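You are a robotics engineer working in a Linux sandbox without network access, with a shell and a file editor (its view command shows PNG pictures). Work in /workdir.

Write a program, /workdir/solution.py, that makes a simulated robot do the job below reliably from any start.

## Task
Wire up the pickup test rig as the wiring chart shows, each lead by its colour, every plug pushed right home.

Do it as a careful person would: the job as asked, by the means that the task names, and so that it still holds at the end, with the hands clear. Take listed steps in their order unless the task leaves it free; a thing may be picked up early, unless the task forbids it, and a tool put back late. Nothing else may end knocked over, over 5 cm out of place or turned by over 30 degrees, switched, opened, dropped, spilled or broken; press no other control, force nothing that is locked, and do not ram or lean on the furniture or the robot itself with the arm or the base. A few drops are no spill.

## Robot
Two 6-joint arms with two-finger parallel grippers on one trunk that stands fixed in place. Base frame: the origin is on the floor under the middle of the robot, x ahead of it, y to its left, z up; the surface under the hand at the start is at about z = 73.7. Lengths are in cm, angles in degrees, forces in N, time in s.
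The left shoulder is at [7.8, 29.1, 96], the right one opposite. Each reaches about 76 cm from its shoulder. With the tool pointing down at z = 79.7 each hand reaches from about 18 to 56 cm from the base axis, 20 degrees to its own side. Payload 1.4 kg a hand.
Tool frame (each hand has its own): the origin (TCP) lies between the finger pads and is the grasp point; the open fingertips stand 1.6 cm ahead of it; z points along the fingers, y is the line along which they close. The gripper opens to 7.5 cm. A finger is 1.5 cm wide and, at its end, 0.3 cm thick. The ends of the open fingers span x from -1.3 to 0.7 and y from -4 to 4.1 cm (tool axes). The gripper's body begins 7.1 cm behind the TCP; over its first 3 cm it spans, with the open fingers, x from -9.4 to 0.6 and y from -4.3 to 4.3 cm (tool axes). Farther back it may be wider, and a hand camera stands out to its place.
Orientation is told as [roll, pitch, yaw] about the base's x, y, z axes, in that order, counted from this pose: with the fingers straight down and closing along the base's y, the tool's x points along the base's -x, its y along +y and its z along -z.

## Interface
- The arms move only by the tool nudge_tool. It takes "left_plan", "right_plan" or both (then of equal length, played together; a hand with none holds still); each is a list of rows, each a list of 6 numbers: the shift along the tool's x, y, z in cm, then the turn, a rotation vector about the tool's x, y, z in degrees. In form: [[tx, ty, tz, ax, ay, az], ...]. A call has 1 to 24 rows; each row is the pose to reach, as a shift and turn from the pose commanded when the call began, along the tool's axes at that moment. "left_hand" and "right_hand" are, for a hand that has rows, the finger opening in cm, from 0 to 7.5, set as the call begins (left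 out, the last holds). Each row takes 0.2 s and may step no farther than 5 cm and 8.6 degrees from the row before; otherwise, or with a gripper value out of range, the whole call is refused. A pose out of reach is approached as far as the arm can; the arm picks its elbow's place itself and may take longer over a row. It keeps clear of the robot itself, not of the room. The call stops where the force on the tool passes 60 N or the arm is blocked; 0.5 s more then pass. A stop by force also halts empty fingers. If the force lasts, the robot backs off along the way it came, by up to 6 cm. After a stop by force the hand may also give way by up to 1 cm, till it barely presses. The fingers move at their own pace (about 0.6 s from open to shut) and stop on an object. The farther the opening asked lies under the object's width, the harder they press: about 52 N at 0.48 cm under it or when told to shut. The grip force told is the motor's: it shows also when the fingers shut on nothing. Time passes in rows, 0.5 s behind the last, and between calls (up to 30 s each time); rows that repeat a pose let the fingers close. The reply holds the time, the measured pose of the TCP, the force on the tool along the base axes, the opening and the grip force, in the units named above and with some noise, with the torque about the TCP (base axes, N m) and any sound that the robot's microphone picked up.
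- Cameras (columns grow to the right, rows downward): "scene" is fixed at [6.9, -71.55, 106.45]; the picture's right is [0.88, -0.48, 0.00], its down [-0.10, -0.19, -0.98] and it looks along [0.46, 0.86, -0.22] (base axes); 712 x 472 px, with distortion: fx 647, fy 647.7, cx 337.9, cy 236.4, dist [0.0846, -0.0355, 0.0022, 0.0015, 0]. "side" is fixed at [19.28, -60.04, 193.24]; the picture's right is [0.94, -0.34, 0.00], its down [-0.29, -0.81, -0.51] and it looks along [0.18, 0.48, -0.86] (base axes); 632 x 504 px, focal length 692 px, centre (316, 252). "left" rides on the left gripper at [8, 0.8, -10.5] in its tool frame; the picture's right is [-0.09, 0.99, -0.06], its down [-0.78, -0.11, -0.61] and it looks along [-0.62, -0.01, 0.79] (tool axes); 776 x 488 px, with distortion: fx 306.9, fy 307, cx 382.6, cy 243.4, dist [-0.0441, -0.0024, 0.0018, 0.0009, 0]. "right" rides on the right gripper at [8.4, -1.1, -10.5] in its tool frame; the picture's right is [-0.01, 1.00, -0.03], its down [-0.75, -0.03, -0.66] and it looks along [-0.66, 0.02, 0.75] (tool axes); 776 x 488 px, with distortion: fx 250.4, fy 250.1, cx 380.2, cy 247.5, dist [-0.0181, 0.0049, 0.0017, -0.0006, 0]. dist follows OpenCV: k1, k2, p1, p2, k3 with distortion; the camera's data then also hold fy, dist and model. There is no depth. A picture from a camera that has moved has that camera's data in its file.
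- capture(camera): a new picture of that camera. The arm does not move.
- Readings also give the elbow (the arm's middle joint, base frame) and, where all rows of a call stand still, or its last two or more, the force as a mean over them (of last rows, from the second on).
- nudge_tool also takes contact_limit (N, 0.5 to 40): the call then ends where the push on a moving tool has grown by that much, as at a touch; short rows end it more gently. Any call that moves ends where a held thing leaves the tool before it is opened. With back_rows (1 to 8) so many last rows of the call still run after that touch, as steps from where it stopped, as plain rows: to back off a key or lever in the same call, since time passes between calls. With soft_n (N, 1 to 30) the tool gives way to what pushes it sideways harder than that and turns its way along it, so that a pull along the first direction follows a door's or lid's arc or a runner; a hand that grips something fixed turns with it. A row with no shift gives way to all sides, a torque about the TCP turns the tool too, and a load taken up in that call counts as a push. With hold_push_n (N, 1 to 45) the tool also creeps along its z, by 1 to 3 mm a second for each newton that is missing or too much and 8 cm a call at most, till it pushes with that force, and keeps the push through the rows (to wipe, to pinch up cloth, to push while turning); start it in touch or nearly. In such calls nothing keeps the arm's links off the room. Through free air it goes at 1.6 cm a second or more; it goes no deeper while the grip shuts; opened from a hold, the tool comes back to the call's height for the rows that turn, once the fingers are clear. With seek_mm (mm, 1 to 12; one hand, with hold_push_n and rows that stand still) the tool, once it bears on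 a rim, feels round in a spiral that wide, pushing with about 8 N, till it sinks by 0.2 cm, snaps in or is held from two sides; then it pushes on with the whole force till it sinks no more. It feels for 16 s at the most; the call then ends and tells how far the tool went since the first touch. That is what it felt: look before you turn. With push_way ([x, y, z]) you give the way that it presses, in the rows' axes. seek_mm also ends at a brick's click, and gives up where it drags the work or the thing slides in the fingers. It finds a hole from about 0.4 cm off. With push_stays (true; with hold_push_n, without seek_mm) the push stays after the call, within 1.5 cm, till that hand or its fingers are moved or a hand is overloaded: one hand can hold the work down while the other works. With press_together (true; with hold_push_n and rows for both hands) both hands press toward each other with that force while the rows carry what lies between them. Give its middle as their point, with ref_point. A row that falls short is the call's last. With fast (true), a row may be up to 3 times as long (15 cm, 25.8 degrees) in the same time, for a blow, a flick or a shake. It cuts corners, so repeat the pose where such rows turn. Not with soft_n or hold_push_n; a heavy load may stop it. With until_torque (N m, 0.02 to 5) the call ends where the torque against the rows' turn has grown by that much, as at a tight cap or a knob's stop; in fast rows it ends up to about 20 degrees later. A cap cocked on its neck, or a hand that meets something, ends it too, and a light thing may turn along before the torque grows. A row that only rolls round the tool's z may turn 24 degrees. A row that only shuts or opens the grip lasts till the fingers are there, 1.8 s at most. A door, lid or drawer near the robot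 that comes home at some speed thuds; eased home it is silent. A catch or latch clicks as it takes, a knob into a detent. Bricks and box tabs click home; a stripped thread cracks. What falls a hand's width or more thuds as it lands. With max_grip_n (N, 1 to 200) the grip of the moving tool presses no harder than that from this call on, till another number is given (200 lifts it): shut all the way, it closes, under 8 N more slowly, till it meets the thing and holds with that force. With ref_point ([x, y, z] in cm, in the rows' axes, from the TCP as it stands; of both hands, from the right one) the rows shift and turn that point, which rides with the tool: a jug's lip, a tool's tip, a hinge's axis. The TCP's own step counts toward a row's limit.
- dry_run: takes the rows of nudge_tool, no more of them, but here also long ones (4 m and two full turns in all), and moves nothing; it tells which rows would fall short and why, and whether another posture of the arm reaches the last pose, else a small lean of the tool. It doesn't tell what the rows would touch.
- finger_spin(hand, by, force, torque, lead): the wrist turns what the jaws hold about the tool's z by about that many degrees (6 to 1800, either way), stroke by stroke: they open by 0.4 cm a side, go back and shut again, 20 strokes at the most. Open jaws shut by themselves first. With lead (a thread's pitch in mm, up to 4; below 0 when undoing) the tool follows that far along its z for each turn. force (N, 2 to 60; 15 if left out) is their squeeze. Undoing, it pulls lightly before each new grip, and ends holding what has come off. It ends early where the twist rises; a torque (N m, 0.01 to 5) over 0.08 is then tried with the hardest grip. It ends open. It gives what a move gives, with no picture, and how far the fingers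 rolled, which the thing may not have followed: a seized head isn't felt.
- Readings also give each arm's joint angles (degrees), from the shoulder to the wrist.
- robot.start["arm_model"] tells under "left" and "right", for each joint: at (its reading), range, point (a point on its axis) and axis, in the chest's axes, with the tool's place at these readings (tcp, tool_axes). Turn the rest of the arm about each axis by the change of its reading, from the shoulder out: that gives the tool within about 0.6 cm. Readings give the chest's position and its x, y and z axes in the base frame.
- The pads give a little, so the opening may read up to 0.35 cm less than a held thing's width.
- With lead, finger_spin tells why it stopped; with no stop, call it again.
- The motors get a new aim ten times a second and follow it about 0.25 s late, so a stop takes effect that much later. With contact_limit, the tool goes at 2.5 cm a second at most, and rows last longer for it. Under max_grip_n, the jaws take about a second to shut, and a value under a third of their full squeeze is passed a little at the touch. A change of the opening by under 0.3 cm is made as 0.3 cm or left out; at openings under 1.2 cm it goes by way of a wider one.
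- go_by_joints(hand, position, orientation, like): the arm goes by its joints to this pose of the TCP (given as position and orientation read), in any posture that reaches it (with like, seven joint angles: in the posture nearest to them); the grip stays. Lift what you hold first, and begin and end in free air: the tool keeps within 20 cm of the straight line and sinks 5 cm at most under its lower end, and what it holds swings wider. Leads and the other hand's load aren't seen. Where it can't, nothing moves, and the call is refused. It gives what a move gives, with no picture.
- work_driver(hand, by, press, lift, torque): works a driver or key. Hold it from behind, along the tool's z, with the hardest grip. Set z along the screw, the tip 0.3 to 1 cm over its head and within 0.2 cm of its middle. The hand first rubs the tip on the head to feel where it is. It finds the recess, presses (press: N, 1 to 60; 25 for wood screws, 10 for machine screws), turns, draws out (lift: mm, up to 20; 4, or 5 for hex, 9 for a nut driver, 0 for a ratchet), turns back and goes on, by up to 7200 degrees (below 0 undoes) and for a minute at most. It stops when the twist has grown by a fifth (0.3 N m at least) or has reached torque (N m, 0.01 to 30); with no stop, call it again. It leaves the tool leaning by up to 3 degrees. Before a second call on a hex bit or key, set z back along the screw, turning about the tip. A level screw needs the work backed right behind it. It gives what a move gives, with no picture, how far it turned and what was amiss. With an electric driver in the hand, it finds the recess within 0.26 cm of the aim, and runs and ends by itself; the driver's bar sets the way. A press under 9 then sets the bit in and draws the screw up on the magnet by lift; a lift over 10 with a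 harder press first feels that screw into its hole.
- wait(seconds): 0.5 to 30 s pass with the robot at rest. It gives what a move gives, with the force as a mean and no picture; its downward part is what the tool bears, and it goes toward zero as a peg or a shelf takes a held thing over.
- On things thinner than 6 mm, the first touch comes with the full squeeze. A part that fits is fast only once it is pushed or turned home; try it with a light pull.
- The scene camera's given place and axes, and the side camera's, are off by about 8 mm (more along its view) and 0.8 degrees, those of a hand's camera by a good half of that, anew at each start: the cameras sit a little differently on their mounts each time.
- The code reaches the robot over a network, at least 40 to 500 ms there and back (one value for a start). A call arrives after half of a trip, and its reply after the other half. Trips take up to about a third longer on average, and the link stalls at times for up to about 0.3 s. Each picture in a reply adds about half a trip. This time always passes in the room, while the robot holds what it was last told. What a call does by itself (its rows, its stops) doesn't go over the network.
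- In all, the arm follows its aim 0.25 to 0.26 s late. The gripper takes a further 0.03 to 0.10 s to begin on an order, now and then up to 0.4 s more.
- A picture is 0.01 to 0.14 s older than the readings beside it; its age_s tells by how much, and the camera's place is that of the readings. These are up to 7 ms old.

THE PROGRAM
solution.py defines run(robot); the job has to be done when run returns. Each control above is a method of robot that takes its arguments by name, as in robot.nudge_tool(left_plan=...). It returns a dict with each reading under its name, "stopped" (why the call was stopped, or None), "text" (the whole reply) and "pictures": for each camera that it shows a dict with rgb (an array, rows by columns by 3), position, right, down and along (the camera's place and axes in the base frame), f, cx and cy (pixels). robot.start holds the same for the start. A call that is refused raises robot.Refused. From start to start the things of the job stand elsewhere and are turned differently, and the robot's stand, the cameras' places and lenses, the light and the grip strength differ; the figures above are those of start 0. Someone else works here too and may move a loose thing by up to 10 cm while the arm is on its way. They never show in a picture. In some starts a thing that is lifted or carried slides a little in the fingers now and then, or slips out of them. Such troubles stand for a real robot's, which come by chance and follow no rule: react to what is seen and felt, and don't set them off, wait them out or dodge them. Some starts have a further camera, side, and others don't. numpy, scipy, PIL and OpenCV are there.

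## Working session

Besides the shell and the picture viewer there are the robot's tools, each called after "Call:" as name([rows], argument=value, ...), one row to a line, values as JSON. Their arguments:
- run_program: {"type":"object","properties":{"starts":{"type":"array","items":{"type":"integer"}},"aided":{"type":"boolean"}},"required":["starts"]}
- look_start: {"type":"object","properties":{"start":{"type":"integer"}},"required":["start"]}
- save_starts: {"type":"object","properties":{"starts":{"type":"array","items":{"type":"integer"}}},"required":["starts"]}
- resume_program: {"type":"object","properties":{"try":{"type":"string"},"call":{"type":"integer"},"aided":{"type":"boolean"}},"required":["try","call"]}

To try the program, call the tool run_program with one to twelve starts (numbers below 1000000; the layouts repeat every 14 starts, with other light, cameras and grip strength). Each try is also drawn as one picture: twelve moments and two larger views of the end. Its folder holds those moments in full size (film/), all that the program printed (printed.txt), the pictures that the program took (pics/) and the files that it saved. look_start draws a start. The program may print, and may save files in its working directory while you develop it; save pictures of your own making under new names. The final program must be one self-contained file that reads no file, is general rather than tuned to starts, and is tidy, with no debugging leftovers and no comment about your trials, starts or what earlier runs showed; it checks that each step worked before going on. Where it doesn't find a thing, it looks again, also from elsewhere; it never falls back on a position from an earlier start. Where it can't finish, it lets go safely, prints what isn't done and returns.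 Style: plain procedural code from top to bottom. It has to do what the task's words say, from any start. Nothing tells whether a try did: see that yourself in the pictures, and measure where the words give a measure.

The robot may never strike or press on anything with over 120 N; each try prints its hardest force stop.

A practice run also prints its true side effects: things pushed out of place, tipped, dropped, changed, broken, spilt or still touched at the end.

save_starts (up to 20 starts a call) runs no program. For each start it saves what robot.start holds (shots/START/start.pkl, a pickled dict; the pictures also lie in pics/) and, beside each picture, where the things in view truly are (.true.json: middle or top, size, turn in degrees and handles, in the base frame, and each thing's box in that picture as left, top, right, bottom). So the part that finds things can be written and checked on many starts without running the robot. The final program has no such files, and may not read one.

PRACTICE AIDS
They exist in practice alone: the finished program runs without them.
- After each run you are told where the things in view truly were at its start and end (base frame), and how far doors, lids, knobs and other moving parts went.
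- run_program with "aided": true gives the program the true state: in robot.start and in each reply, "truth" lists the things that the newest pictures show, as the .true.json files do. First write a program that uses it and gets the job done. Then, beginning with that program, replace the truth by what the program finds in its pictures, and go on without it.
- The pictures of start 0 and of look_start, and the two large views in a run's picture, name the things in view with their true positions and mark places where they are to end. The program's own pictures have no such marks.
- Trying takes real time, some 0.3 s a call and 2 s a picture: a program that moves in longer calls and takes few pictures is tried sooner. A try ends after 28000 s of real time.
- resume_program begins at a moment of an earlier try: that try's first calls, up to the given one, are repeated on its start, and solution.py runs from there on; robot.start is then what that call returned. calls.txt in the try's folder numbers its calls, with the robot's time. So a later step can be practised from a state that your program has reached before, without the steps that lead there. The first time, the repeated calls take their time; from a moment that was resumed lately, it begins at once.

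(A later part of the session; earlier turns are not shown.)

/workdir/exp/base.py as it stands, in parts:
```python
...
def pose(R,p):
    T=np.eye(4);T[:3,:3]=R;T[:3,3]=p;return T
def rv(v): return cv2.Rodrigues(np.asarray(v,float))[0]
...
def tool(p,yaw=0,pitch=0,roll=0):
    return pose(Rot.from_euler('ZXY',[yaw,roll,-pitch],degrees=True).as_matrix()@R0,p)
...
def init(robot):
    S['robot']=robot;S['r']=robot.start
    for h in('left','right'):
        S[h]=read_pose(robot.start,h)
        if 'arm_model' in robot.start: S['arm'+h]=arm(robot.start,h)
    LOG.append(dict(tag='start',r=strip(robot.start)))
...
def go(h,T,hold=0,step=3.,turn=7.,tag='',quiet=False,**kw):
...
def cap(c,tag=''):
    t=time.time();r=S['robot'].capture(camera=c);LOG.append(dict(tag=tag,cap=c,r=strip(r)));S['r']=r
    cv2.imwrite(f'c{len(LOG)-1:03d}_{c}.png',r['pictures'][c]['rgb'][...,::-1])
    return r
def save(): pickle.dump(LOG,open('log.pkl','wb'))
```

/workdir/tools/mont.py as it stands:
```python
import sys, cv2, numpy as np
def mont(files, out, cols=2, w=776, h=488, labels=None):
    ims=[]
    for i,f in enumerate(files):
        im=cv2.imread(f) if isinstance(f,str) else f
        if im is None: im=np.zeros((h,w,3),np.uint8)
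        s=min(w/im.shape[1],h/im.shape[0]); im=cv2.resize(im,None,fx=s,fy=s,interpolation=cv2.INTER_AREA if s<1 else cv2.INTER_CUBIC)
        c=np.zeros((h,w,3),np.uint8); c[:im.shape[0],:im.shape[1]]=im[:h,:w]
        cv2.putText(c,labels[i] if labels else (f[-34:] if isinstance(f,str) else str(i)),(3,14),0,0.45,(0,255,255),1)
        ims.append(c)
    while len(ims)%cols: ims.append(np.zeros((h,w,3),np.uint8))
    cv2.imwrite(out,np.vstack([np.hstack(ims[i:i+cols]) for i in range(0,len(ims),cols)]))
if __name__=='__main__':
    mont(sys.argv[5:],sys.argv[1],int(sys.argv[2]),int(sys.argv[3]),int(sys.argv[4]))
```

Call:
run_program(starts=[0], aided=true)

```text
start 0: the program ran to its end; ended at 90 s after 75 calls; force stops 0; side effects: none; picture: runs/003_start0/film.png
truly, at the start (base frame, cm): red lead middle [31.8, 39.2, 74.1]; red jack plug middle [21.1, 37.9, 74.3], turned 91.0 degrees; red jack plug middle [23.0, 42.3, 74.2], turned 79.0 degrees; yellow lead middle [42.3, -24.1, 74.1]; yellow jack plug middle [33.5, -13.1, 74.2], turned 55.0 degrees; yellow jack plug middle [43.2, -10.6, 74.2], turned 9.0 degrees; green lead middle [45.6, -15.2, 74.0]; green jack plug middle [37.1, -1.6, 74.2], turned -116.0 degrees; green jack plug middle [36.6, 1.2, 74.2], turned 39.0 degrees; blue lead middle [38.1, 32.4, 74.5]; blue jack plug middle [30.6, 29.5, 74.4], turned 48.0 degrees; blue jack plug middle [25.2, 32.5, 74.4], turned 107.0 degrees; white lead middle [38.9, 13.9, 74.1]; white jack plug middle [28.0, 18.2, 74.4], turned 61.0 degrees; white jack plug middle [30.1, 21.9, 74.4], turned 60.0 degrees
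truly, at the end (base frame, cm): red lead middle [31.8, 39.2, 74.1]; red jack plug middle [21.1, 37.9, 74.3], turned 91.0 degrees; red jack plug middle [23.0, 42.3, 74.2], turned 79.0 degrees; yellow lead middle [42.3, -24.1, 74.1]; yellow jack plug middle [33.5, -13.1, 74.2], turned 55.0 degrees; yellow jack plug middle [43.2, -10.6, 74.2], turned 9.0 degrees; green lead middle [45.6, -15.2, 74.0]; green jack plug middle [37.1, -1.6, 74.2], turned -116.0 degrees; green jack plug middle [36.6, 1.2, 74.2], turned 39.0 degrees; blue lead middle [38.1, 32.4, 74.5]; blue jack plug middle [30.6, 29.5, 74.4], turned 48.0 degrees; blue jack plug middle [25.2, 32.5, 74.4], turned 107.0 degrees; white lead middle [38.9, 13.9, 74.1]; white jack plug middle [28.0, 18.2, 74.4], turned 61.0 degrees; white jack plug middle [30.1, 21.9, 74.4], turned 60.0 degrees; wiring chart middle [78.9, -3.0, 86.0], turned -85.0 degrees
 11, 12, 13, 14 (row 5: joint 6 at its end (1 is at the shoulder); short by 0.8 cm and 9.0 degrees; no clear posture reaches the last pose from here)', 'truth': [{'name': 'red lead', 'centre': [31.8, 39.2, 74.1], 'corners': [[37.7, 37.1, 74.0], [37.9, 40.1, 73.9], [25.3, 41.9, 74.2], [23.5, 37.9, 74.2]], 'top_z': 74.6}, {'name': 'red jack plug', 'centre': [21.1, 37.9, 74.3], 'size': [1.1, 1.1, 5.2], 'yaw': 91.0, 'tilt': 93, 'foot_top_z': [73.4, 75.2]}, {'name': 'red jack plug', 'centre': [23.0, 42.3, 74.2], 'size': [1.1, 1.1, 5.2], 'yaw': 79.0, 'tilt': 90, 'foot_top_z': [73.4, 75.0]}, {'name': 'yellow lead', 'centre': [42.3, -24.1, 74.1], 'corners': [[41.0, -34.1, 73.9], [44.3, -33.2, 73.9], [43.5, -12.9, 74.2], [35.5, -14.5, 74.2]], 'top_z': 74.4}, {'name': 'yellow jack plug', 'centre': [33.5, -13.1, 74.2], 'size': [1.1, 1.1, 5.2], 'yaw': 55.0, 'tilt': 90, 'foot_top_z':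 [73.5, 75.0]}, {'name': 'yellow jack plug', 'centre': [43.2, -10.6, 74.2], 'size': [1.1, 1.1, 5.2], 'yaw': 9.0, 'tilt': 90, 'foot_top_z': [73.5, 75.0]}, {'name': 'green lead', 'centre': [45.6, -15.2, 74.0], 'corners': [[50.2, -28.2, 74.0], [53.4, -26.8, 73.9], [38.0, -0.7, 74.2], [38.0, -0.7, 74.2]], 'top_z': 74.3}, {'name': 'green jack plug', 'centre': [37.1, -1.6, 74.2], 'size': [1.1, 1.1, 5.2], 'yaw': -116.0, 'tilt': 90, 'foot_top_z': [73.6, 74.9]}, {'name': 'green jack plug', 'centre': [36.6, 1.2, 74.2], 'size': [1.1, 1.1, 5.2], 'yaw': 39.0, 'tilt': 90, 'foot_top_z': [73.6, 74.9]}, {'name': 'blue lead', 'centre': [38.1, 32.4, 74.5], 'corners': [[34.3, 26.3, 74.2], [43.9, 32.5, 75.3], [43.5, 36.1, 74.2], [28.5, 33.5, 74.4]], 'top_z': 75.4}, {'name': 'blue jack plug', 'centre': [30.6, 29.5, 74.4], 'size': [1.4, 1.4, 7.4], 'yaw': 48.0, 'tilt': 90, 'foot_top_z': [73.6, 75.2]}, {'name': 'blue jack plug', 'centre': [25.2, 32.5, 74.4], 'size': [1.4, 1.4, 7.4], 'yaw': 107.0, 'tilt': 90, 'foot_top_z': [73.4, 75.4]}, {'name': 'white lead', 'centre': [38.9, 13.9, 74.1], 'corners': [[43.3, 8.8, 73.9], [45.2, 11.6, 73.9], [33.1, 20.1, 74.4], [31.0, 16.5, 74.4]], 'top_z': 74.5}, {'name': 'white jack plug', 'centre': [28.0, 18.2, 74.4], 'size': [1.4, 1.4, 7.4], 'yaw': 61.0, 'tilt': 90, 'foot_top_z': [73.4, 75.3]}, {'name': 'white jack plug', 'centre': [30.1, 21.9, 74.4], 'size': [1.4, 1.4, 7.4], 'yaw': 60.0, 'tilt': 90, 'foot_top_z': [73.4, 75.4]}, {'name': 'wiring chart', 'centre': [78.9, -3.0, 86.0], 'size': [38.9, 17.8, 24.6], 'yaw': -85.0, 'tilt': 0, 'foot_top_z': [73.7, 98.2]}], 'pictures': {}}
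```

```bash
cd /workdir; ls runs/003_start0 runs/003_start0/pics; cut -c1-420 runs/003_start0/printed.txt; head -5 runs/003_start0/calls.txt | cut -c1-300
```

```text
runs/003_start0:
c002_left.png
c004_left.png
c006_left.png
c009_left.png
c011_left.png
c013_left.png
c015_left.png
c049_right.png
c050_left.png
c054_right.png
c056_right.png
c058_right.png
calls.txt
film
film.png
log.pkl
pics
printed.txt
solution.py

runs/003_start0/pics:
000_left.json
000_left.png
000_right.json
000_right.png
000_scene.json
000_scene.png
000_side.json
000_side.png
002_left.json
002_left.png
004_left.json
004_left.png
007_left.json
007_left.png
011_left.json
011_left.png
013_left.json
013_left.png
015_left.json
015_left.png
018_left.json
018_left.png
059_right.json
059_right.png
060_left.json
060_left.png
065_right.json
065_right.png
068_right.json
068_right.png
070_right.json
070_right.png
 left t 1.9 cmd [28.46 17.26 98.53] err [0.01 0.   0.  ] [-0.  -0.   0.1] F [-0.3, 0.6, 0.2] w 1.13 None [] 1.1s
time_s: 1.9
left_position: [28.47, 17.26, 98.53]
left_orientation: [0.1, 0.6, 0.0]
left_force: [-0.3, 0.6, 0.2]
left_mean force: [-0.1, 0.04, 0.02]
left_torque: [-0.01, -0.01, 0.02]
left_gripper_width: 1.13
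left_gripper_force: 0.0
left_joint angles: [25.3, 5.9, 0.0, 97.2, 77.4, 89.8, 25.3]
left_elbow: [10.3, 28.0, 122.28]
right_position: [26.12, -7.63, 98.67]
right_orientation: [0.3, 0.1, 0.2]
right_force: [0.0, 0.0, 0.1]
right_mean force: [-0.03, 0.05, -0.23]
right_torque: [-0.01, 0.03, 0.01]
right_gripper_width: 7.49
right_gripper_force: 0.1
right_joint angles: [42.2, 13.0, 0.0, 88.6, 78.3, 89.7, 42.0]
right_elbow: [11.9, -24.72, 121.7]
left joints allow a turn about the tool's z of: [150.0, -90.0]
chest position: [-0.01, 0.01, 95.98]
chest axes: [[1.0, 0.0, 0.0], [0.0, 1.0, 0.0], [0.0, 0.0, 1.0]]
taken dict_keys(['stopped', 'text', 'taken', 'truth', 'pictures'])
 left t 4.1 cmd [28.46 17.26 98.53] err [0.02 0.01 0.  ] [-0.  -0.   0.1] F [0.5, -0.5, 0.2] w 0.0 None [] 1.0s
 left t 6.3 cmd [28.46 17.26 98.53] err [0.02 0.01 0.  ] [-0.  -0.   0.1] F [-1.0, -0.4, -0.1] w 4.02 None [] 1.0s
 right t 9.1 cmd [ 30. -30.  98.] err [-0.13  0.04  0.  ] [-0.2  0.2 -0.3] F [-1.3, -0.7, -0.3] w 7.49 None [] 1.5s
 left t 11.4 cmd [42. 30. 84.] err [0.   0.   0.29] [-0.1 -0.3  0.1] F [0.7, 0.0, 0.6] w 7.49 None [] 1.4s
 left t 13.4 cmd [42. 20. 84.] err [-0.15  0.05  0.12] [-0.4 -0.3 -0.2] F [-0.9, 0.0, -0.1] w 7.49 None [] 1.0s
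 left t 15.4 cmd [42. 10. 84.] err [-0.05  0.02  0.06] [-0.3 -0.1 -0. ] F [-1.5, 0.8, -0.3] w 7.49 None [] 1.1s
 left t 17.4 cmd [42.  0. 84.] err [-0.04 -0.03  0.15] [-0.4 -0.1 -0.1] F [-0.6, 0.0, -0.8] w 7.49 None [] 1.0s
 left t 19.3 cmd [42. 10. 84.] err [-0.04 -0.2  -0.22] [0.1 0.1 0.1] F [-0.3, 0.6, 0.1] w 7.49 None [] 1.0s
step left t 20.3 cmd [42.2 10.  84. ] err [-0.16 -0.05 -0.21] [0.1 0.2 0.1] F [0.3, -0.1, -0.3] w 7.49 None [] 0.5s
step left t 21.2 cmd [42.4 10.  84. ] err [-0.24  0.07 -0.19] [0.1 0.2 0.1] F [-0.6, 0.7, -0.2] w 7.49 None [] 0.5s
step left t 22.2 cmd [42.6 10.  84. ] err [-0.1  -0.03  0.01] [-0.1 -0.2  0.1] F [0.3, 0.0, 0.2] w 7.49 None [] 0.5s
step left t 23.2 cmd [42.8 10.  84. ] err [-0.12 -0.02 -0.05] [-0.1 -0.2  0.1] F [-0.8, 0.8, -0.1] w 7.49 None [] 0.6s
step left t 24.1 cmd [43. 10. 84.] err [-0.11 -0.06  0.05] [-0.2 -0.3  0.2] F [-1.0, -0.3, -0.4] w 7.49 None [] 1.0s
step left t 25.1 cmd [42.8 10.  84. ] err [ 0.01 -0.13  0.07] [-0.2 -0.4  0.1] F [-0.3, 0.5, 0.5] w 7.49 None [] 0.6s
step left t 26.1 cmd [42.6 10.  84. ] err [ 0.2  -0.09  0.04] [-0.2 -0.3  0.1] F [0.9, -0.2, -1.0] w 7.49 None [] 0.6s
step left t 27.1 cmd [42.4 10.  84. ] err [ 0.09  0.01 -0.11] [ 0.  -0.   0.1] F [0.3, 0.0, -0.9] w 7.49 None [] 0.6s
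step left t 28.0 cmd [42.2 10.  84. ] err [ 0.03  0.   -0.13] [-0.   0.1  0. ] F [1.3, -0.4, -0.2] w 7.49 None [] 0.5s
step left t 29.0 cmd [42. 10. 84.] err [ 0.03  0.04 -0.14] [-0.   0.2  0. ] F [0.5, -0.2, 0.2] w 7.49 None [] 0.6s
step left t 30.0 cmd [42.  10.2 84. ] err [-0.03 -0.01 -0.1 ] [-0.   0.2  0.1] F [0.6, -0.1, 0.6] w 7.49 None [] 1.0s
step left t 30.9 cmd [42.  10.4 84. ] err [-0.06 -0.07 -0.15] [-0.   0.2  0.2] F [1.4, -0.5, -0.2] w 7.49 None [] 0.6s
step left t 31.9 cmd [42.  10.6 84. ] err [-0.1  -0.12 -0.11] [0.1 0.2 0.1] F [0.2, -0.7, -0.2] w 7.49 None [] 0.6s
step left t 32.9 cmd [42.  10.8 84. ] err [-0.05 -0.07 -0.11] [0.1 0.2 0.1] F [-0.2, -0.4, -0.4] w 7.49 None [] 0.6s
step left t 33.9 cmd [42. 11. 84.] err [-0.01 -0.06 -0.13] [0.1 0.2 0.1] F [-0.2, -0.9, -0.2] w 7.49 None [] 0.6s
step left t 34.8 cmd [42.  10.8 84. ] err [-0.05  0.04 -0.14] [0.1 0.2 0.1] F [0.3, -0.4, 0.5] w 7.49 None [] 0.6s
step left t 35.8 cmd [42.  10.6 84. ] err [-0.07  0.12 -0.11] [0.1 0.1 0. ] F [-0.3, -0.5, -0.4] w 7.49 None [] 1.1s
step left t 36.8 cmd [42.  10.4 84. ] err [-0.18  0.17 -0.12] [-0.1  0.1 -0. ] F [-0.2, 0.2, 0.1] w 7.49 None [] 0.6s
step left t 37.7 cmd [42.  10.2 84. ] err [-0.07  0.06  0.04] [-0.3 -0.1 -0.1] F [-0.8, 0.2, -0.2] w 7.49 None [] 0.6s
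step left t 38.7 cmd [42. 10. 84.] err [0.03 0.11 0.13] [-0.3 -0.2 -0. ] F [0.1, 0.4, 0.8] w 7.49 None [] 0.6s
step left t 39.7 cmd [42.  10.  84.2] err [-0.07  0.17 -0.07] [-0.3  0.1 -0. ] F [-0.4, 0.1, 0.3] w 7.49 None [] 0.6s
step left t 40.6 cmd [42.  10.  84.4] err [-0.1   0.11 -0.21] [-0.2  0.1  0. ] F [-0.4, 0.4, -0.1] w 7.49 None [] 0.6s
step left t 41.6 cmd [42.  10.  84.6] err [-0.11  0.15 -0.33] [-0.1  0.3 -0. ] F [0.8, -0.6, -1.1] w 7.49 None [] 1.1s
step left t 42.6 cmd [42.  10.  84.8] err [-0.19  0.15 -0.43] [-0.1  0.4 -0. ] F [-0.3, 0.4, 0.3] w 7.49 None [] 0.7s
step left t 43.5 cmd [42. 10. 85.] err [-0.16  0.08 -0.33] [-0.1  0.4 -0. ] F [0.5, 0.6, 0.2] w 7.49 None [] 0.6s
step left t 44.5 cmd [42.  10.  84.8] err [-0.14  0.11 -0.15] [-0.1  0.4 -0. ] F [0.4, -0.8, -0.4] w 7.49 None [] 0.6s
step left t 45.4 cmd [42.  10.  84.6] err [-0.08  0.06  0.08] [-0.2  0.2  0. ] F [0.0, 0.2, 0.3] w 7.49 None [] 0.6s
step left t 46.4 cmd [42.  10.  84.4] err [ 0.08 -0.02  0.29] [-0.4 -0.1 -0.1] F [-0.5, 0.9, -0.4] w 7.49 None [] 0.6s
step left t 47.4 cmd [42.  10.  84.2] err [ 0.03 -0.09  0.25] [-0.4 -0.1 -0.1] F [-1.1, 0.3, 0.4] w 7.49 None [] 0.9s
step left t 48.4 cmd [42. 10. 84.] err [ 0.05 -0.02  0.31] [-0.4 -0.2  0. ] F [0.4, -0.2, 1.3] w 7.49 None [] 0.6s
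time_s: 51.1
left_position: [42.03, 9.93, 84.33]
left_orientation: [-0.5, -30.2, 0.2]
left_force: [-0.2, -0.2, 0.4]
left_mean force: [0.06, -0.17, 0.26]
left_torque: [0.0, -0.02, 0.01]
left_gripper_width: 7.49
left_gripper_force: 0.0
left_joint angles: [32.3, 22.8, 0.0, 111.4, 19.4, 105.3, 28.8]
left_elbow: [16.29, 23.5, 120.31]
right_position: [29.87, -30.03, 97.98]
right_orientation: [-0.2, 0.2, -0.3]
right_force: [-1.0, 0.3, -0.6]
right_mean force: [-0.54, -0.12, -0.29]
right_torque: [0.0, -0.01, 0.01]
right_gripper_width: 7.49
right_gripper_force: 0.0
right_joint angles: [0.0, 2.5, 0.0, 102.1, 75.6, 90.2, 0.3]
right_elbow: [9.11, -29.99, 122.41]
chest position: [-0.01, 0.01, 95.98]
chest axes: [[1.0, 0.0, 0.0], [0.0, 1.0, 0.0], [0.0, 0.0, 1.0]]
 left t 53.0 cmd [35. 12. 90.] err [-0.2  -0.02  0.05] [ 0.1 -0.1  0. ] F [1.0, -0.8, 0.9] w 7.49 None [] 1.2s
 right t 56.6 cmd [39. -2. 84.] err [-0.11 -0.19  0.08] [ 0.   0.3 -0.9] F [-0.8, 0.0, -0.1] w 7.49 None [] 2.6s
 right t 60.8 cmd [ 36. -10.  90.] err [-0.21 -0.06 -0.37] [-0.3  0.3  0.3] F [0.7, 1.0, 0.0] w 7.49 None [] 2.0s
 left t 62.9 cmd [30. 30. 98.] err [-0.21  0.15 -0.09] [0.4 0.3 0.1] F [1.0, 0.3, -0.5] w 7.49 None [] 1.9s
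 right t 64.7 cmd [45.  0. 84.] err [-0.12 -0.15  0.17] [ 0.1 -0.2  0.3] F [-1.1, -1.8, -0.8] w 7.49 None [] 1.1s
 right t 66.6 cmd [ 45. -10.  84.] err [-0.12  0.02 -0.41] [-0.3  0.2 -0.1] F [0.6, 0.7, -0.6] w 7.49 None [] 1.0s
 right t 68.6 cmd [ 45. -20.  84.] err [-0.22  0.   -0.21] [-0.2  0.3 -0.1] F [-0.2, 0.2, 0.0] w 7.49 None [] 1.0s
 left t 70.7 cmd [30. 30. 84.] err [0.11 0.06 0.27] [ 0.4 -0.4 -0.1] F [-0.7, 1.2, -0.4] w 7.49 None [] 1.1s
[16, 30, 76] 0 0 {'stopped': None, 'text': "left hand would fall short: row 11, 12, 13, 14 (row 11: the arm would meet the robot's body; short by 1.3 cm and 0.0 degrees; no clear posture reaches the last pose from here; it does with the tool turned by [0.0, 30.0, 0.0] degrees about the base axes)", 'left hand would fall short': "row 11, 12, 13, 14 (row 11: the arm would meet the robot's body; short by 1.3 cm and 0.0 
 left t 72.8 cmd [30. 30. 84.] err [ 0.11 -0.04  0.12] [ 0.  -0.1  0.1] F [1.2, 0.6, 0.7] w 7.49 None [] 1.1s
[16, 30, 76] 0 30 {'stopped': None, 'text': "left hand would fall short: row 5, 6, 7, 8, 9, 10, 11, 12, 13, 14 (row 5: the arm would meet the robot's body; short by 0.4 cm and 0.0 degrees; no clear posture reaches the last pose from here)", 'left hand would fall short': "row 5, 6, 7, 8, 9, 10, 11, 12, 13, 14 (row 5: the arm would meet the robot's body; short by 0.4 cm and 0.0 degrees; no clear posture reaches the las
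 left t 75.5 cmd [30. 30. 84.] err [-0.11 -0.03  0.08] [ 0.2 -0.3  0. ] F [-1.4, -0.2, 0.9] w 7.49 None [] 1.5s
[16, 30, 76] 0 -20 {'stopped': None, 'text': 'every row is in reach', 'every row is in reach': '', 'truth': [{'name': 'red lead', 'centre': [31.8, 39.2, 74.1], 'corners': [[37.7, 37.1, 74.0], [37.9, 40.1, 73.9], [25.3, 41.9, 74.2], [23.5, 37.9, 74.2]], 'top_z': 74.6}, {'name': 'red jack plug', 'centre': [21.1, 37.9, 74.3], 'size': [1.1, 1.1, 5.2], 'yaw': 91.0, 'tilt': 93, 'foot_top_z': [73.4, 75.2]}, {'name': 'red ja
 left t 77.9 cmd [30. 10. 84.] err [-0.16  0.23  0.12] [-0.2  0.4 -0.1] F [0.2, -0.3, -0.8] w 7.49 None [] 1.4s
[16, 10, 76] 0 0 {'stopped': None, 'text': "left hand would fall short: row 14 (row 14: the arm would meet the robot's body; short by 1.3 cm and 0.0 degrees; no clear posture reaches the last pose from here; it does with the tool turned by [0.0, 30.0, 0.0] degrees about the base axes)", 'left hand would fall short': "row 14 (row 14: the arm would meet the robot's body; short by 1.3 cm and 0.0 degrees; no clear postur
 left t 80.7 cmd [30. 10. 84.] err [ 0.01 -0.04 -0.06] [-0.   0.4 -0.4] F [-0.1, 0.5, -0.4] w 7.49 None [] 1.6s
[16, 10, 76] 90 0 {'stopped': None, 'text': 'left hand would fall short: row 8, 9, 10, 11, 12, 13, 14 (row 8: joint 6 at its end (1 is at the shoulder); short by 0.8 cm and 1.0 degrees; no clear posture reaches the last pose from here)', 'left hand would fall short': 'row 8, 9, 10, 11, 12, 13, 14 (row 8: joint 6 at its end (1 is at the shoulder); short by 0.8 cm and 1.0 degrees; no clear posture reaches the last pose
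 left t 82.7 cmd [30. 10. 84.] err [-0.07 -0.01  0.03] [-0.6 -0.1 -0.2] F [-0.1, 1.3, -0.5] w 7.49 None [] 1.2s
[16, 10, 76] 90 30 {'stopped': None, 'text': 'left hand would fall short: row 3, 4, 5, 6, 7, 8, 9, 10, 11, 12, 13, 14 (row 3: joint 6 at its end (1 is at the shoulder); short by 1.1 cm and 2.0 degrees; no clear posture reaches the last pose from here)', 'left hand would fall short': 'row 3, 4, 5, 6, 7, 8, 9, 10, 11, 12, 13, 14 (row 3: joint 6 at its end (1 is at the shoulder); short by 1.1 cm and 2.0 degrees; no clea
 left t 86.4 cmd [30. 48. 84.] err [-0.24  0.08  0.05] [-0.   0.1  0.1] F [-1.1, -0.3, -0.2] w 7.49 None [] 2.5s
[10, 48, 76] 0 0 {'stopped': None, 'text': "left hand would fall short: row 10, 11, 12, 13, 14 (row 10: the arm would meet the robot's body; short by 1.5 cm and 0.0 degrees; no clear posture reaches the last pose from here; it does with the tool turned by [-30.0, 0.0, 0.0] degrees about the base axes)", 'left hand would fall short': "row 10, 11, 12, 13, 14 (row 10: the arm would meet the robot's body; short by 1.5 cm
 left t 89.5 cmd [30. 20. 84.] err [-0.09  0.09 -0.13] [-0.2 -0.2 -0.2] F [-0.9, -0.1, 0.2] w 7.49 None [] 1.7s
[30, 20, 76] 150 30 {'stopped': None, 'text': 'left hand would fall short: row 5, 6, 7, 8, 9, 10, 11, 12, 13, 14 (row 5: joint 6 at its end (1 is at the shoulder); short by 0.8 cm and 9.0 degrees; no clear posture reaches the last pose from here)', 'left hand would fall short': 'row 5, 6, 7, 8, 9, 10, 11, 12, 13, 14 (row 5: joint 6 at its end (1 is at the shoulder); short by 0.8 cm and 9.0 degrees; no clear posture r
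1 1.9 s nudge_tool
2 2.2 s capture
3 4.1 s nudge_tool
4 4.4 s capture
5 6.3 s nudge_tool
```

```bash
cd /workdir; cat > tools/m180.py <<'E'
import sys,cv2
sys.path.insert(0,'/workdir/tools')
from mont import mont
fs=sys.argv[5:]
mont([cv2.imread(f)[::-1,::-1].copy() for f in fs],sys.argv[1],int(sys.argv[2]),int(sys.argv[3]),int(sys.argv[4]),[f[-30:] for f in fs])
E
cd runs/003_start0; python3 ../../tools/m180.py ../../view/a.png 2 776 488 c002_left.png c009_left.png c011_left.png c013_left.png c049_right.png c054_right.png c056_right.png c058_right.png
```

```text
(no output)
```

View /workdir/view/a.png

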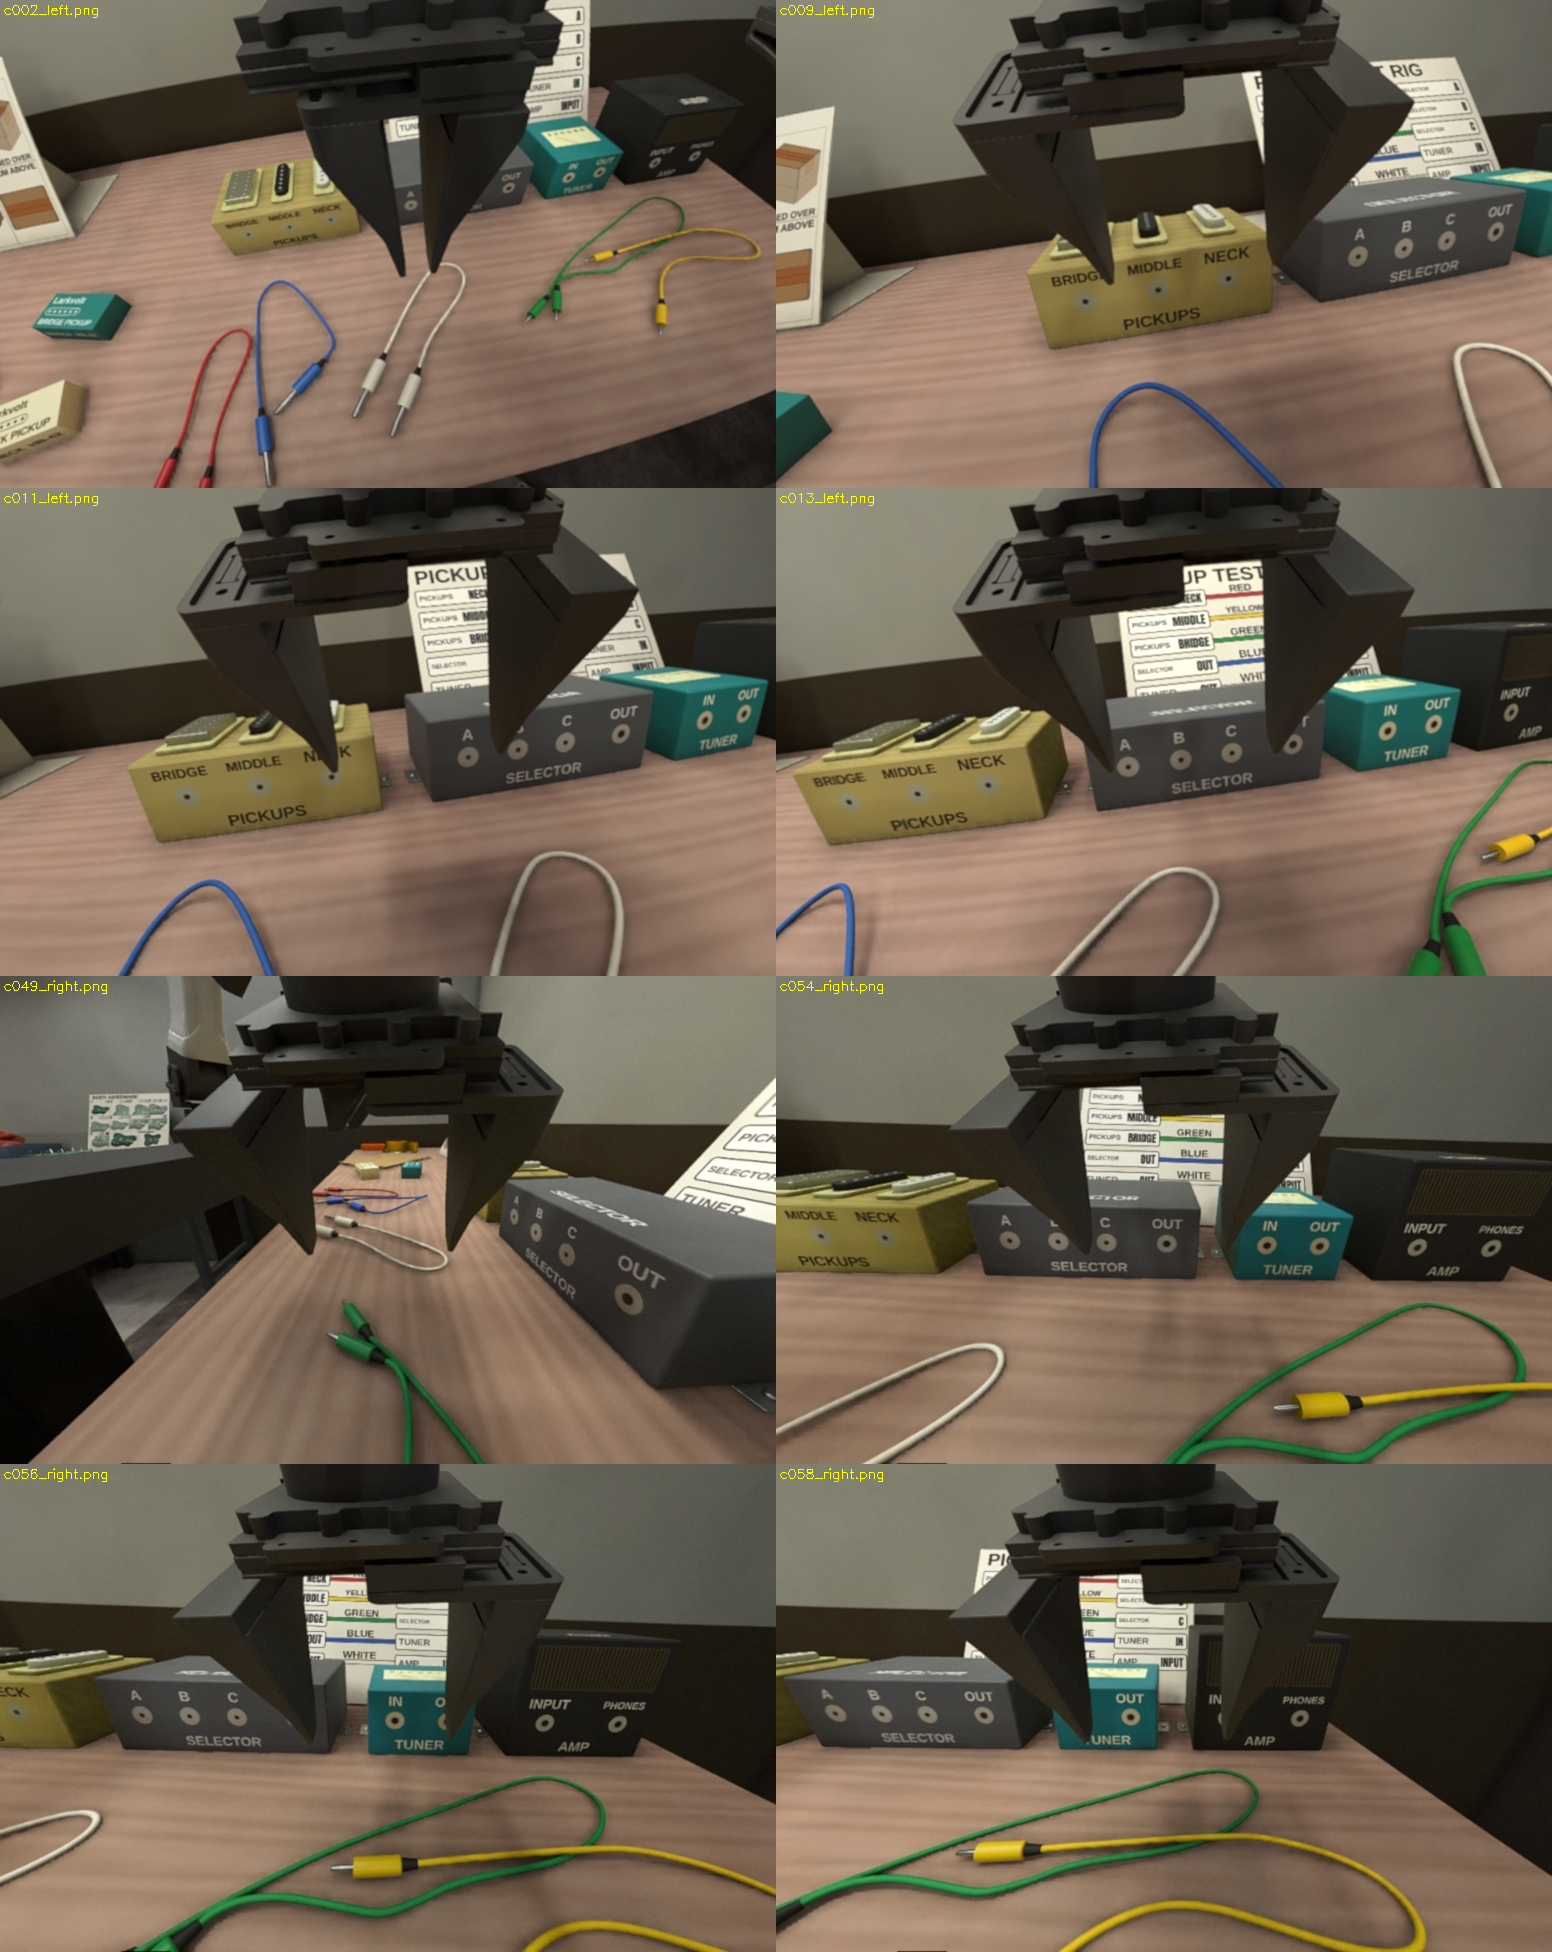

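```bash
cd /workdir; cat > exp/ba0.py <<'E'
exec(open('exp/base.py').read())
from scipy.optimize import least_squares
L=pickle.load(open('runs/003_start0/log.pkl','rb'))
N='BRIDGE MIDDLE NECK A B C SOUT IN TOUT INPUT PHONES'.split()
obs={2:((0,0),dict(BRIDGE=(248,234),MIDDLE=(289,227),NECK=(331,220),A=(411,205),SOUT=(508,187),IN=(569,177),TOUT=(599,172),INPUT=(655,162),PHONES=(694,156),y2=(602,256),y1=(662,315),w1=(409,388),w2=(374,376),b1=(306,380),b2=(265,434),g1=(556,298),g2=(539,307))),
9:((776,0),dict(BRIDGE=(1085,301),MIDDLE=(1158,290),NECK=(1228,278),A=(1357,256),B=(1404,248),C=(1447,240),SOUT=(1496,231))),
11:((0,488),dict(BRIDGE=(186,797),MIDDLE=(260,787),A=(468,757),C=(565,742),SOUT=(620,733),IN=(704,720),TOUT=(744,714))),
13:((776,488),dict(BRIDGE=(849,802),MIDDLE=(917,794),NECK=(988,785),A=(1128,767),B=(1180,760),C=(1231,753),IN=(1387,731),TOUT=(1433,724),INPUT=(1510,712),y2=(1514,848))),
49:((0,976),dict(A=(514,1216),B=(536,1232),C=(567,1254),SOUT=(628,1299),g1=(356,1345),g2=(356,1319))),
54:((776,976),dict(MIDDLE=(821,1236),NECK=(885,1237),A=(1009,1240),C=(1106,1242),SOUT=(1166,1243),IN=(1267,1245),TOUT=(1319,1246),INPUT=(1417,1247),PHONES=(1491,1248),y2=(1322,1405))),
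56:((0,1464),dict(NECK=(16,1712),A=(142,1715),B=(189,1716),C=(237,1717),IN=(394,1720),INPUT=(544,1723),PHONES=(617,1724),y2=(377,1866))),
58:((776,1464),dict(A=(836,1712),B=(881,1713),C=(927,1714),SOUT=(983,1715),TOUT=(1130,1717),PHONES=(1299,1718),y2=(1001,1851)))}
def project(c,P):
    x,y=P[...,0]/P[...,2],P[...,1]/P[...,2];k1,k2,p1,p2,_=c['dist'];r=x*x+y*y;d=1+k1*r+k2*r*r
    return np.stack([c['f']*(x*d+2*p1*x*y+p2*(r+2*x*x))+c['cx'],c['fy']*(y*d+p1*(r+2*y*y)+2*p2*x*y)+c['cy']],-1)
def body(c,d,off): return np.array([c[0]-off*np.cos(np.radians(d)),c[1]-off*np.sin(np.radians(d)),c[2]])
K=dict(y2=body([43.2,-10.6,74.23],99,.25),y1=body([33.5,-13.1,74.23],145,.25),w1=body([28,18.2,74.38],151,.9),w2=body([30.1,21.9,74.38],150,.9),b1=body([30.6,29.5,74.38],138,.9),b2=body([25.2,32.5,74.38],197,.9),g1=body([37.1,-1.6,74.23],154,.25),g2=body([36.6,1.2,74.23],129,.25))
V=[]
for i,(o,d) in obs.items():
    h=L[i]['cap'];c=L[i]['r']['pictures'][h];g=cv2.imread(f'runs/003_start0/c{i:03d}_{h}.png',0).astype(float);pts={}
    for n,(u,v) in d.items():
        u,v=775-(u-o[0]),487-(v-o[1])
        if n in N:
            for _ in range(5):
                p=cv2.getRectSubPix(g.astype(np.float32),(9,9),(u,v));w=np.maximum(np.percentile(p,60)-p,0);yy,xx=np.mgrid[-4:5,-4:5];w*=xx*xx+yy*yy<=(9 if i==2 else 17);u+=(w*xx).sum()/w.sum();v+=(w*yy).sum()/w.sum()
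        pts[n]=np.array([u,v])
    V.append((i,h,c,pose(np.array([c['right'],c['down'],c['along']]).T,c['position']),pts))
def res(x):
    P=dict(zip(N,x[:33].reshape(-1,3)));out=[]
    for k,(i,h,c,T,pts) in enumerate(V):
        d=x[33+6*k:39+6*k];R=rv(d[3:])@T[:3,:3];p=T[:3,3]+d[:3]
        for n,u in pts.items(): out.append((project(c,((P[n] if n in P else K[n])-p)@R)-u)*(3 if n in P else .7))
        out.append(d/[2,2,2,.1,.1,.1])
    return np.concatenate(out)
x=np.r_[np.array([[55,30-6*k,77.5] for k in range(11)]).ravel(),np.zeros(6*len(V))]
s=least_squares(res,x,loss='soft_l1');print(np.abs(s.fun).max(),s.fun.std())
P=s.x[:33].reshape(-1,3)
for k,n in enumerate(N): print(n,P[k].round(2),np.linalg.norm(P[k]-P[k-1]).round(2))
for k,v in enumerate(V): d=s.x[33+6*k:39+6*k];print(v[0],v[1],d[:3].round(2),np.degrees(d[3:]).round(1))
E
python3 exp/ba0.py; python3 -c "
import cv2,numpy as np
a=cv2.imread('runs/003_start0/c054_right.png')[::-1,::-1][400:460,470:620]
b=cv2.imread('runs/003_start0/c049_right.png')[::-1,::-1][290:350,540:690]
c=cv2.imread('runs/003_start0/c002_left.png')[::-1,::-1][370:430,250:400]
cv2.imwrite('view/a.png',cv2.resize(np.vstack([a,b,c]),None,fx=5,fy=5,interpolation=cv2.INTER_CUBIC))"
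```

```text
12.331855823683782 1.2339535550337053
BRIDGE [52.   38.99 77.71] 74.02
MIDDLE [52.5  32.83 77.76] 6.17
NECK [53.01 26.72 77.79] 6.13
A [54.08 14.61 77.83] 12.16
B [54.5   9.86 77.84] 4.76
C [54.94  5.14 77.84] 4.74
SOUT [55.51 -0.81 77.86] 5.98
IN [ 56.42 -10.88  77.86] 10.11
TOUT [ 56.94 -16.34  77.86] 5.48
INPUT [ 57.86 -26.73  77.87] 10.43
PHONES [ 58.51 -34.74  77.92] 8.04
2 left [-1.4  -0.28 -0.59] [ 0.6 -4.8  0.8]
9 left [-0.46  0.58  0.81] [ 0.7 -2.2  1. ]
11 left [-0.29  0.43  0.75] [-0.1 -2.1  0.9]
13 left [-0.49  0.26  0.15] [-0.5 -3.1  0.8]
49 right [ 1.46 -0.34  0.24] [-1.7 -0.1  4.1]
54 right [ 0.59 -0.97 -0.08] [-3.9  1.   3.4]
56 right [ 0.33 -0.85  0.08] [-3.5  1.4  3.6]
58 right [ 0.29 -0.82  0.17] [-2.9  1.7  3.7]
```

View /workdir/view/a.png

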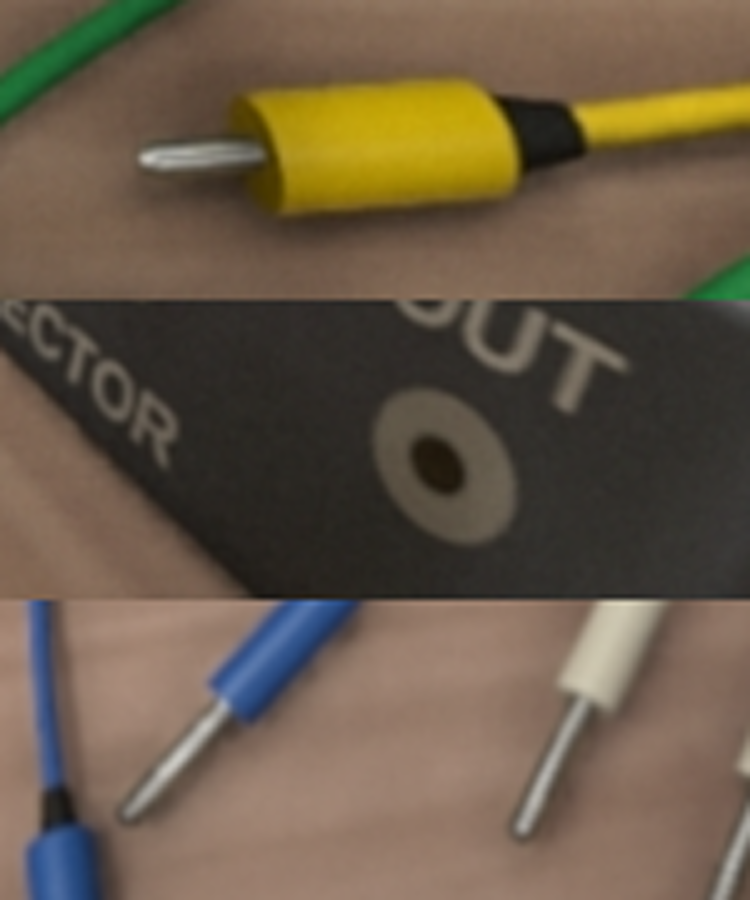

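```bash
cd /workdir; cat >> exp/base.py <<'E'
def plugs(r,col): return [(t['centre'],t['yaw'],t['tilt']) for t in r.get('truth',[]) if t['name']==col+' jack plug']
def at(p,yaw,pitch,g,roll=0):
    T=tool(p,yaw,pitch,roll);T[:3,3]-=T[:3,:3]@np.array(g);return T
E
cat exp/base.py - > solution.py <<'E'
def run(robot):
    init(robot)
    try:
        g=[-.1,0,1.2];h='right'
        go(h,at([43.1,-10.7,82],96,25,g),grip=3.0);cap(h)
        go(h,at([43.1,-10.7,77],96,25,g));cap(h)
        for z in (75.5,75,74.6,74.2,73.8,73.4): go(h,at([43.1,-10.7,z],96,25,g))
        cap(h)
        r=go(h,at([43.1,-10.7,74.0],96,25,g),grip=0,hold=4);print(r[h+'_gripper_force'],plugs(r,'yellow'));r=cap(h);print(plugs(r,'yellow'))
        r=go(h,at([43.1,-10.7,80],96,25,g));print(plugs(r,'yellow'));r=cap(h);print(plugs(r,'yellow'))
        r=go(h,at([45,0,79],5,25,g));print(plugs(r,'yellow'));r=cap(h);print(plugs(r,'yellow'))
        go('left',tool([45,14,90],-70,20));go('left',tool([45,12,82],-85,35));cap('left')
        go('left',tool([48,17,83],-75,35))
        r=go(h,at([50,4.7,78],2,25,g));print(plugs(r,'yellow'));r=cap(h);print(plugs(r,'yellow'));cap('left')
    finally: save()
E
```

```text
(no output)
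```

Call:
run_program(starts=[0], aided=true)

```text
start 0: the program ran to its end; ended at 28 s after 24 calls; force stops 0; side effects: rig yellow lead b is still touched; picture: runs/004_start0/film.png
truly, at the start (base frame, cm): red lead middle [31.8, 39.2, 74.1]; red jack plug middle [21.1, 37.9, 74.3], turned 91.0 degrees; red jack plug middle [23.0, 42.3, 74.2], turned 79.0 degrees; yellow lead middle [42.3, -24.1, 74.1]; yellow jack plug middle [33.5, -13.1, 74.2], turned 55.0 degrees; yellow jack plug middle [43.2, -10.6, 74.2], turned 9.0 degrees; green lead middle [45.6, -15.2, 74.0]; green jack plug middle [37.1, -1.6, 74.2], turned -116.0 degrees; green jack plug middle [36.6, 1.2, 74.2], turned 39.0 degrees; blue lead middle [38.1, 32.4, 74.5]; blue jack plug middle [30.6, 29.5, 74.4], turned 48.0 degrees; blue jack plug middle [25.2, 32.5, 74.4], turned 107.0 degrees; white lead middle [38.9, 13.9, 74.1]; white jack plug middle [28.0, 18.2, 74.4], turned 61.0 degrees; white jack plug middle [30.1, 21.9, 74.4], turned 60.0 degrees
truly, at the end (base frame, cm): red lead middle [31.8, 39.2, 74.1]; red jack plug middle [21.1, 37.9, 74.3], turned 91.0 degrees; red jack plug middle [23.0, 42.3, 74.2], turned 79.0 degrees; yellow lead middle [44.2, -12.9, 74.8]; yellow jack plug middle [32.4, -12.0, 74.2], turned 26.0 degrees; yellow jack plug middle [50.4, 3.6, 77.7], turned -85.0 degrees; green lead middle [45.8, -15.1, 74.0]; green jack plug middle [37.1, -1.6, 74.2], turned -116.0 degrees; green jack plug middle [36.6, 1.2, 74.2], turned 39.0 degrees; blue lead middle [38.1, 32.4, 74.5]; blue jack plug middle [30.6, 29.5, 74.4], turned 48.0 degrees; blue jack plug middle [25.2, 32.5, 74.4], turned 107.0 degrees; white lead middle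 [38.9, 13.9, 74.1]; white jack plug middle [28.0, 18.2, 74.4], turned 61.0 degrees; white jack plug middle [30.1, 21.9, 74.4], turned 60.0 degrees; wiring chart middle [78.9, -3.0, 86.0], turned -85.0 degrees
 right t 3.7 cmd [ 43.16 -11.29  83.05] err [-0.07 -0.06  0.13] [-0.1 -0.2 -0.3] F [-1.3, 0.1, -0.6] w 3.0 None [] 2.2s
 right t 5.3 cmd [ 43.16 -11.29  78.05] err [0.18 0.07 0.3 ] [-0.1 -0.5 -0.2] F [-0.1, 1.5, 0.4] w 3.0 None [] 0.8s
 right t 6.6 cmd [ 43.16 -11.29  76.55] err [0.08 0.05 0.15] [-0.1 -0.5 -0.1] F [-0.5, 0.4, 0.5] w 3.0 None [] 0.6s
 right t 7.6 cmd [ 43.16 -11.29  76.05] err [0.14 0.02 0.25] [-0.1 -0.5 -0.2] F [-0.4, 0.6, 0.5] w 3.0 None [] 0.6s
 right t 8.5 cmd [ 43.16 -11.29  75.65] err [0.1  0.08 0.22] [-0.  -0.6 -0.2] F [0.3, -0.5, 0.7] w 3.0 None [] 0.6s
 right t 9.5 cmd [ 43.16 -11.29  75.25] err [0.11 0.02 0.32] [-0.  -0.6 -0.3] F [1.0, -1.1, 2.6] w 3.0 None [] 1.0s
 right t 10.5 cmd [ 43.16 -11.29  74.85] err [0.12 0.01 0.7 ] [ 0.1 -0.5 -0.3] F [-0.8, -0.7, 2.5] w 3.0 None [] 0.6s
 right t 11.4 cmd [ 43.16 -11.29  74.45] err [ 0.15 -0.01  1.05] [ 0.1 -0.5 -0.3] F [-2.5, -0.7, 4.7] w 3.04 None [] 1.0s
 right t 13.6 cmd [ 43.16 -11.29  75.05] err [-0.09  0.02  0.48] [-0.   0.2 -0.4] F [-0.7, -0.3, 2.2] w 0.97 None [] 2.6s
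51.8 [([33.5, -13.2, 74.2], 55.0, 90), ([43.2, -10.5, 74.2], 10.0, 90)]
[([33.5, -13.2, 74.2], 55.0, 90), ([43.2, -10.5, 74.2], 10.0, 90)]
 right t 15.4 cmd [ 43.16 -11.29  81.05] err [-0.17 -0.11 -0.39] [-0.1  0.4 -0.1] F [1.2, 0.3, -0.2] w 0.97 None [] 2.7s
[([33.5, -13.2, 74.2], 55.0, 90), ([43.1, -10.6, 79.2], 10.0, 90)]
[([33.5, -13.2, 74.2], 55.0, 90), ([43.1, -10.6, 79.2], 10.0, 90)]
 right t 19.4 cmd [ 4.440e+01 -5.000e-02  8.005e+01] err [ 0.05 -0.24  0.17] [ 0.4 -0.1  0.3] F [0.7, 0.8, -0.3] w 0.97 None [] 10.1s
[([32.6, -12.0, 74.2], 29.0, 90), ([45.5, -1.0, 78.7], -81.0, 90)]
[([32.6, -12.0, 74.2], 29.0, 90), ([45.5, -1.0, 78.7], -81.0, 90)]
 left t 22.8 cmd [45. 14. 90.] err [-1.27  0.28  0.73] [1.  1.1 4.7] F [-2.2, 0.1, -0.7] w 7.49 None [] 3.7s
 left t 24.3 cmd [45. 12. 82.] err [-0.93  0.51  0.77] [1.  0.9 4.6] F [0.5, 0.2, 0.4] w 7.49 None [] 2.0s
 left t 25.9 cmd [48. 17. 83.] err [-1.75  0.75  0.09] [0.8 1.5 4.2] F [1.8, -0.3, 0.1] w 7.49 None [] 1.3s
 right t 27.3 cmd [49.4   4.68 79.05] err [-0.08 -0.25  0.21] [0.1 0.1 0. ] F [-1.8, -2.2, 0.1] w 0.97 None [] 3.6s
[([32.4, -12.0, 74.2], 26.0, 90), ([50.4, 3.6, 77.7], -85.0, 90)]
[([32.4, -12.0, 74.2], 26.0, 90), ([50.4, 3.6, 77.7], -85.0, 90)]
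```

```bash
cd /workdir/runs/004_start0; ls c*; python3 ../../tools/m180.py ../../view/a.png 2 776 488 c002_right.png c004_right.png c010_right.png c012_right.png c019_left.png c022_right.png c023_left.png; python3 -c "
import pickle
L=pickle.load(open('log.pkl','rb'))
print(L[17]['r']['text'])"
```

```text
c002_right.png
c004_right.png
c011_right.png
c013_right.png
c015_right.png
c017_right.png
c020_left.png
c023_right.png
c024_left.png
calls.txt
taken[ WARN:0@0.038] global loadsave.cpp:275 findDecoder imread_('c010_right.png'): can't open/read file: check file path/integrity
Traceback (most recent call last):
  File "/workdir/runs/004_start0/../../tools/m180.py", line 5, in <module>
    mont([cv2.imread(f)[::-1,::-1].copy() for f in fs],sys.argv[1],int(sys.argv[2]),int(sys.argv[3]),int(sys.argv[4]),[f[-30:] for f in fs])
          ~~~~~~~~~~~~~^^^^^^^^^^^
TypeError: 'NoneType' object is not subscriptable
```

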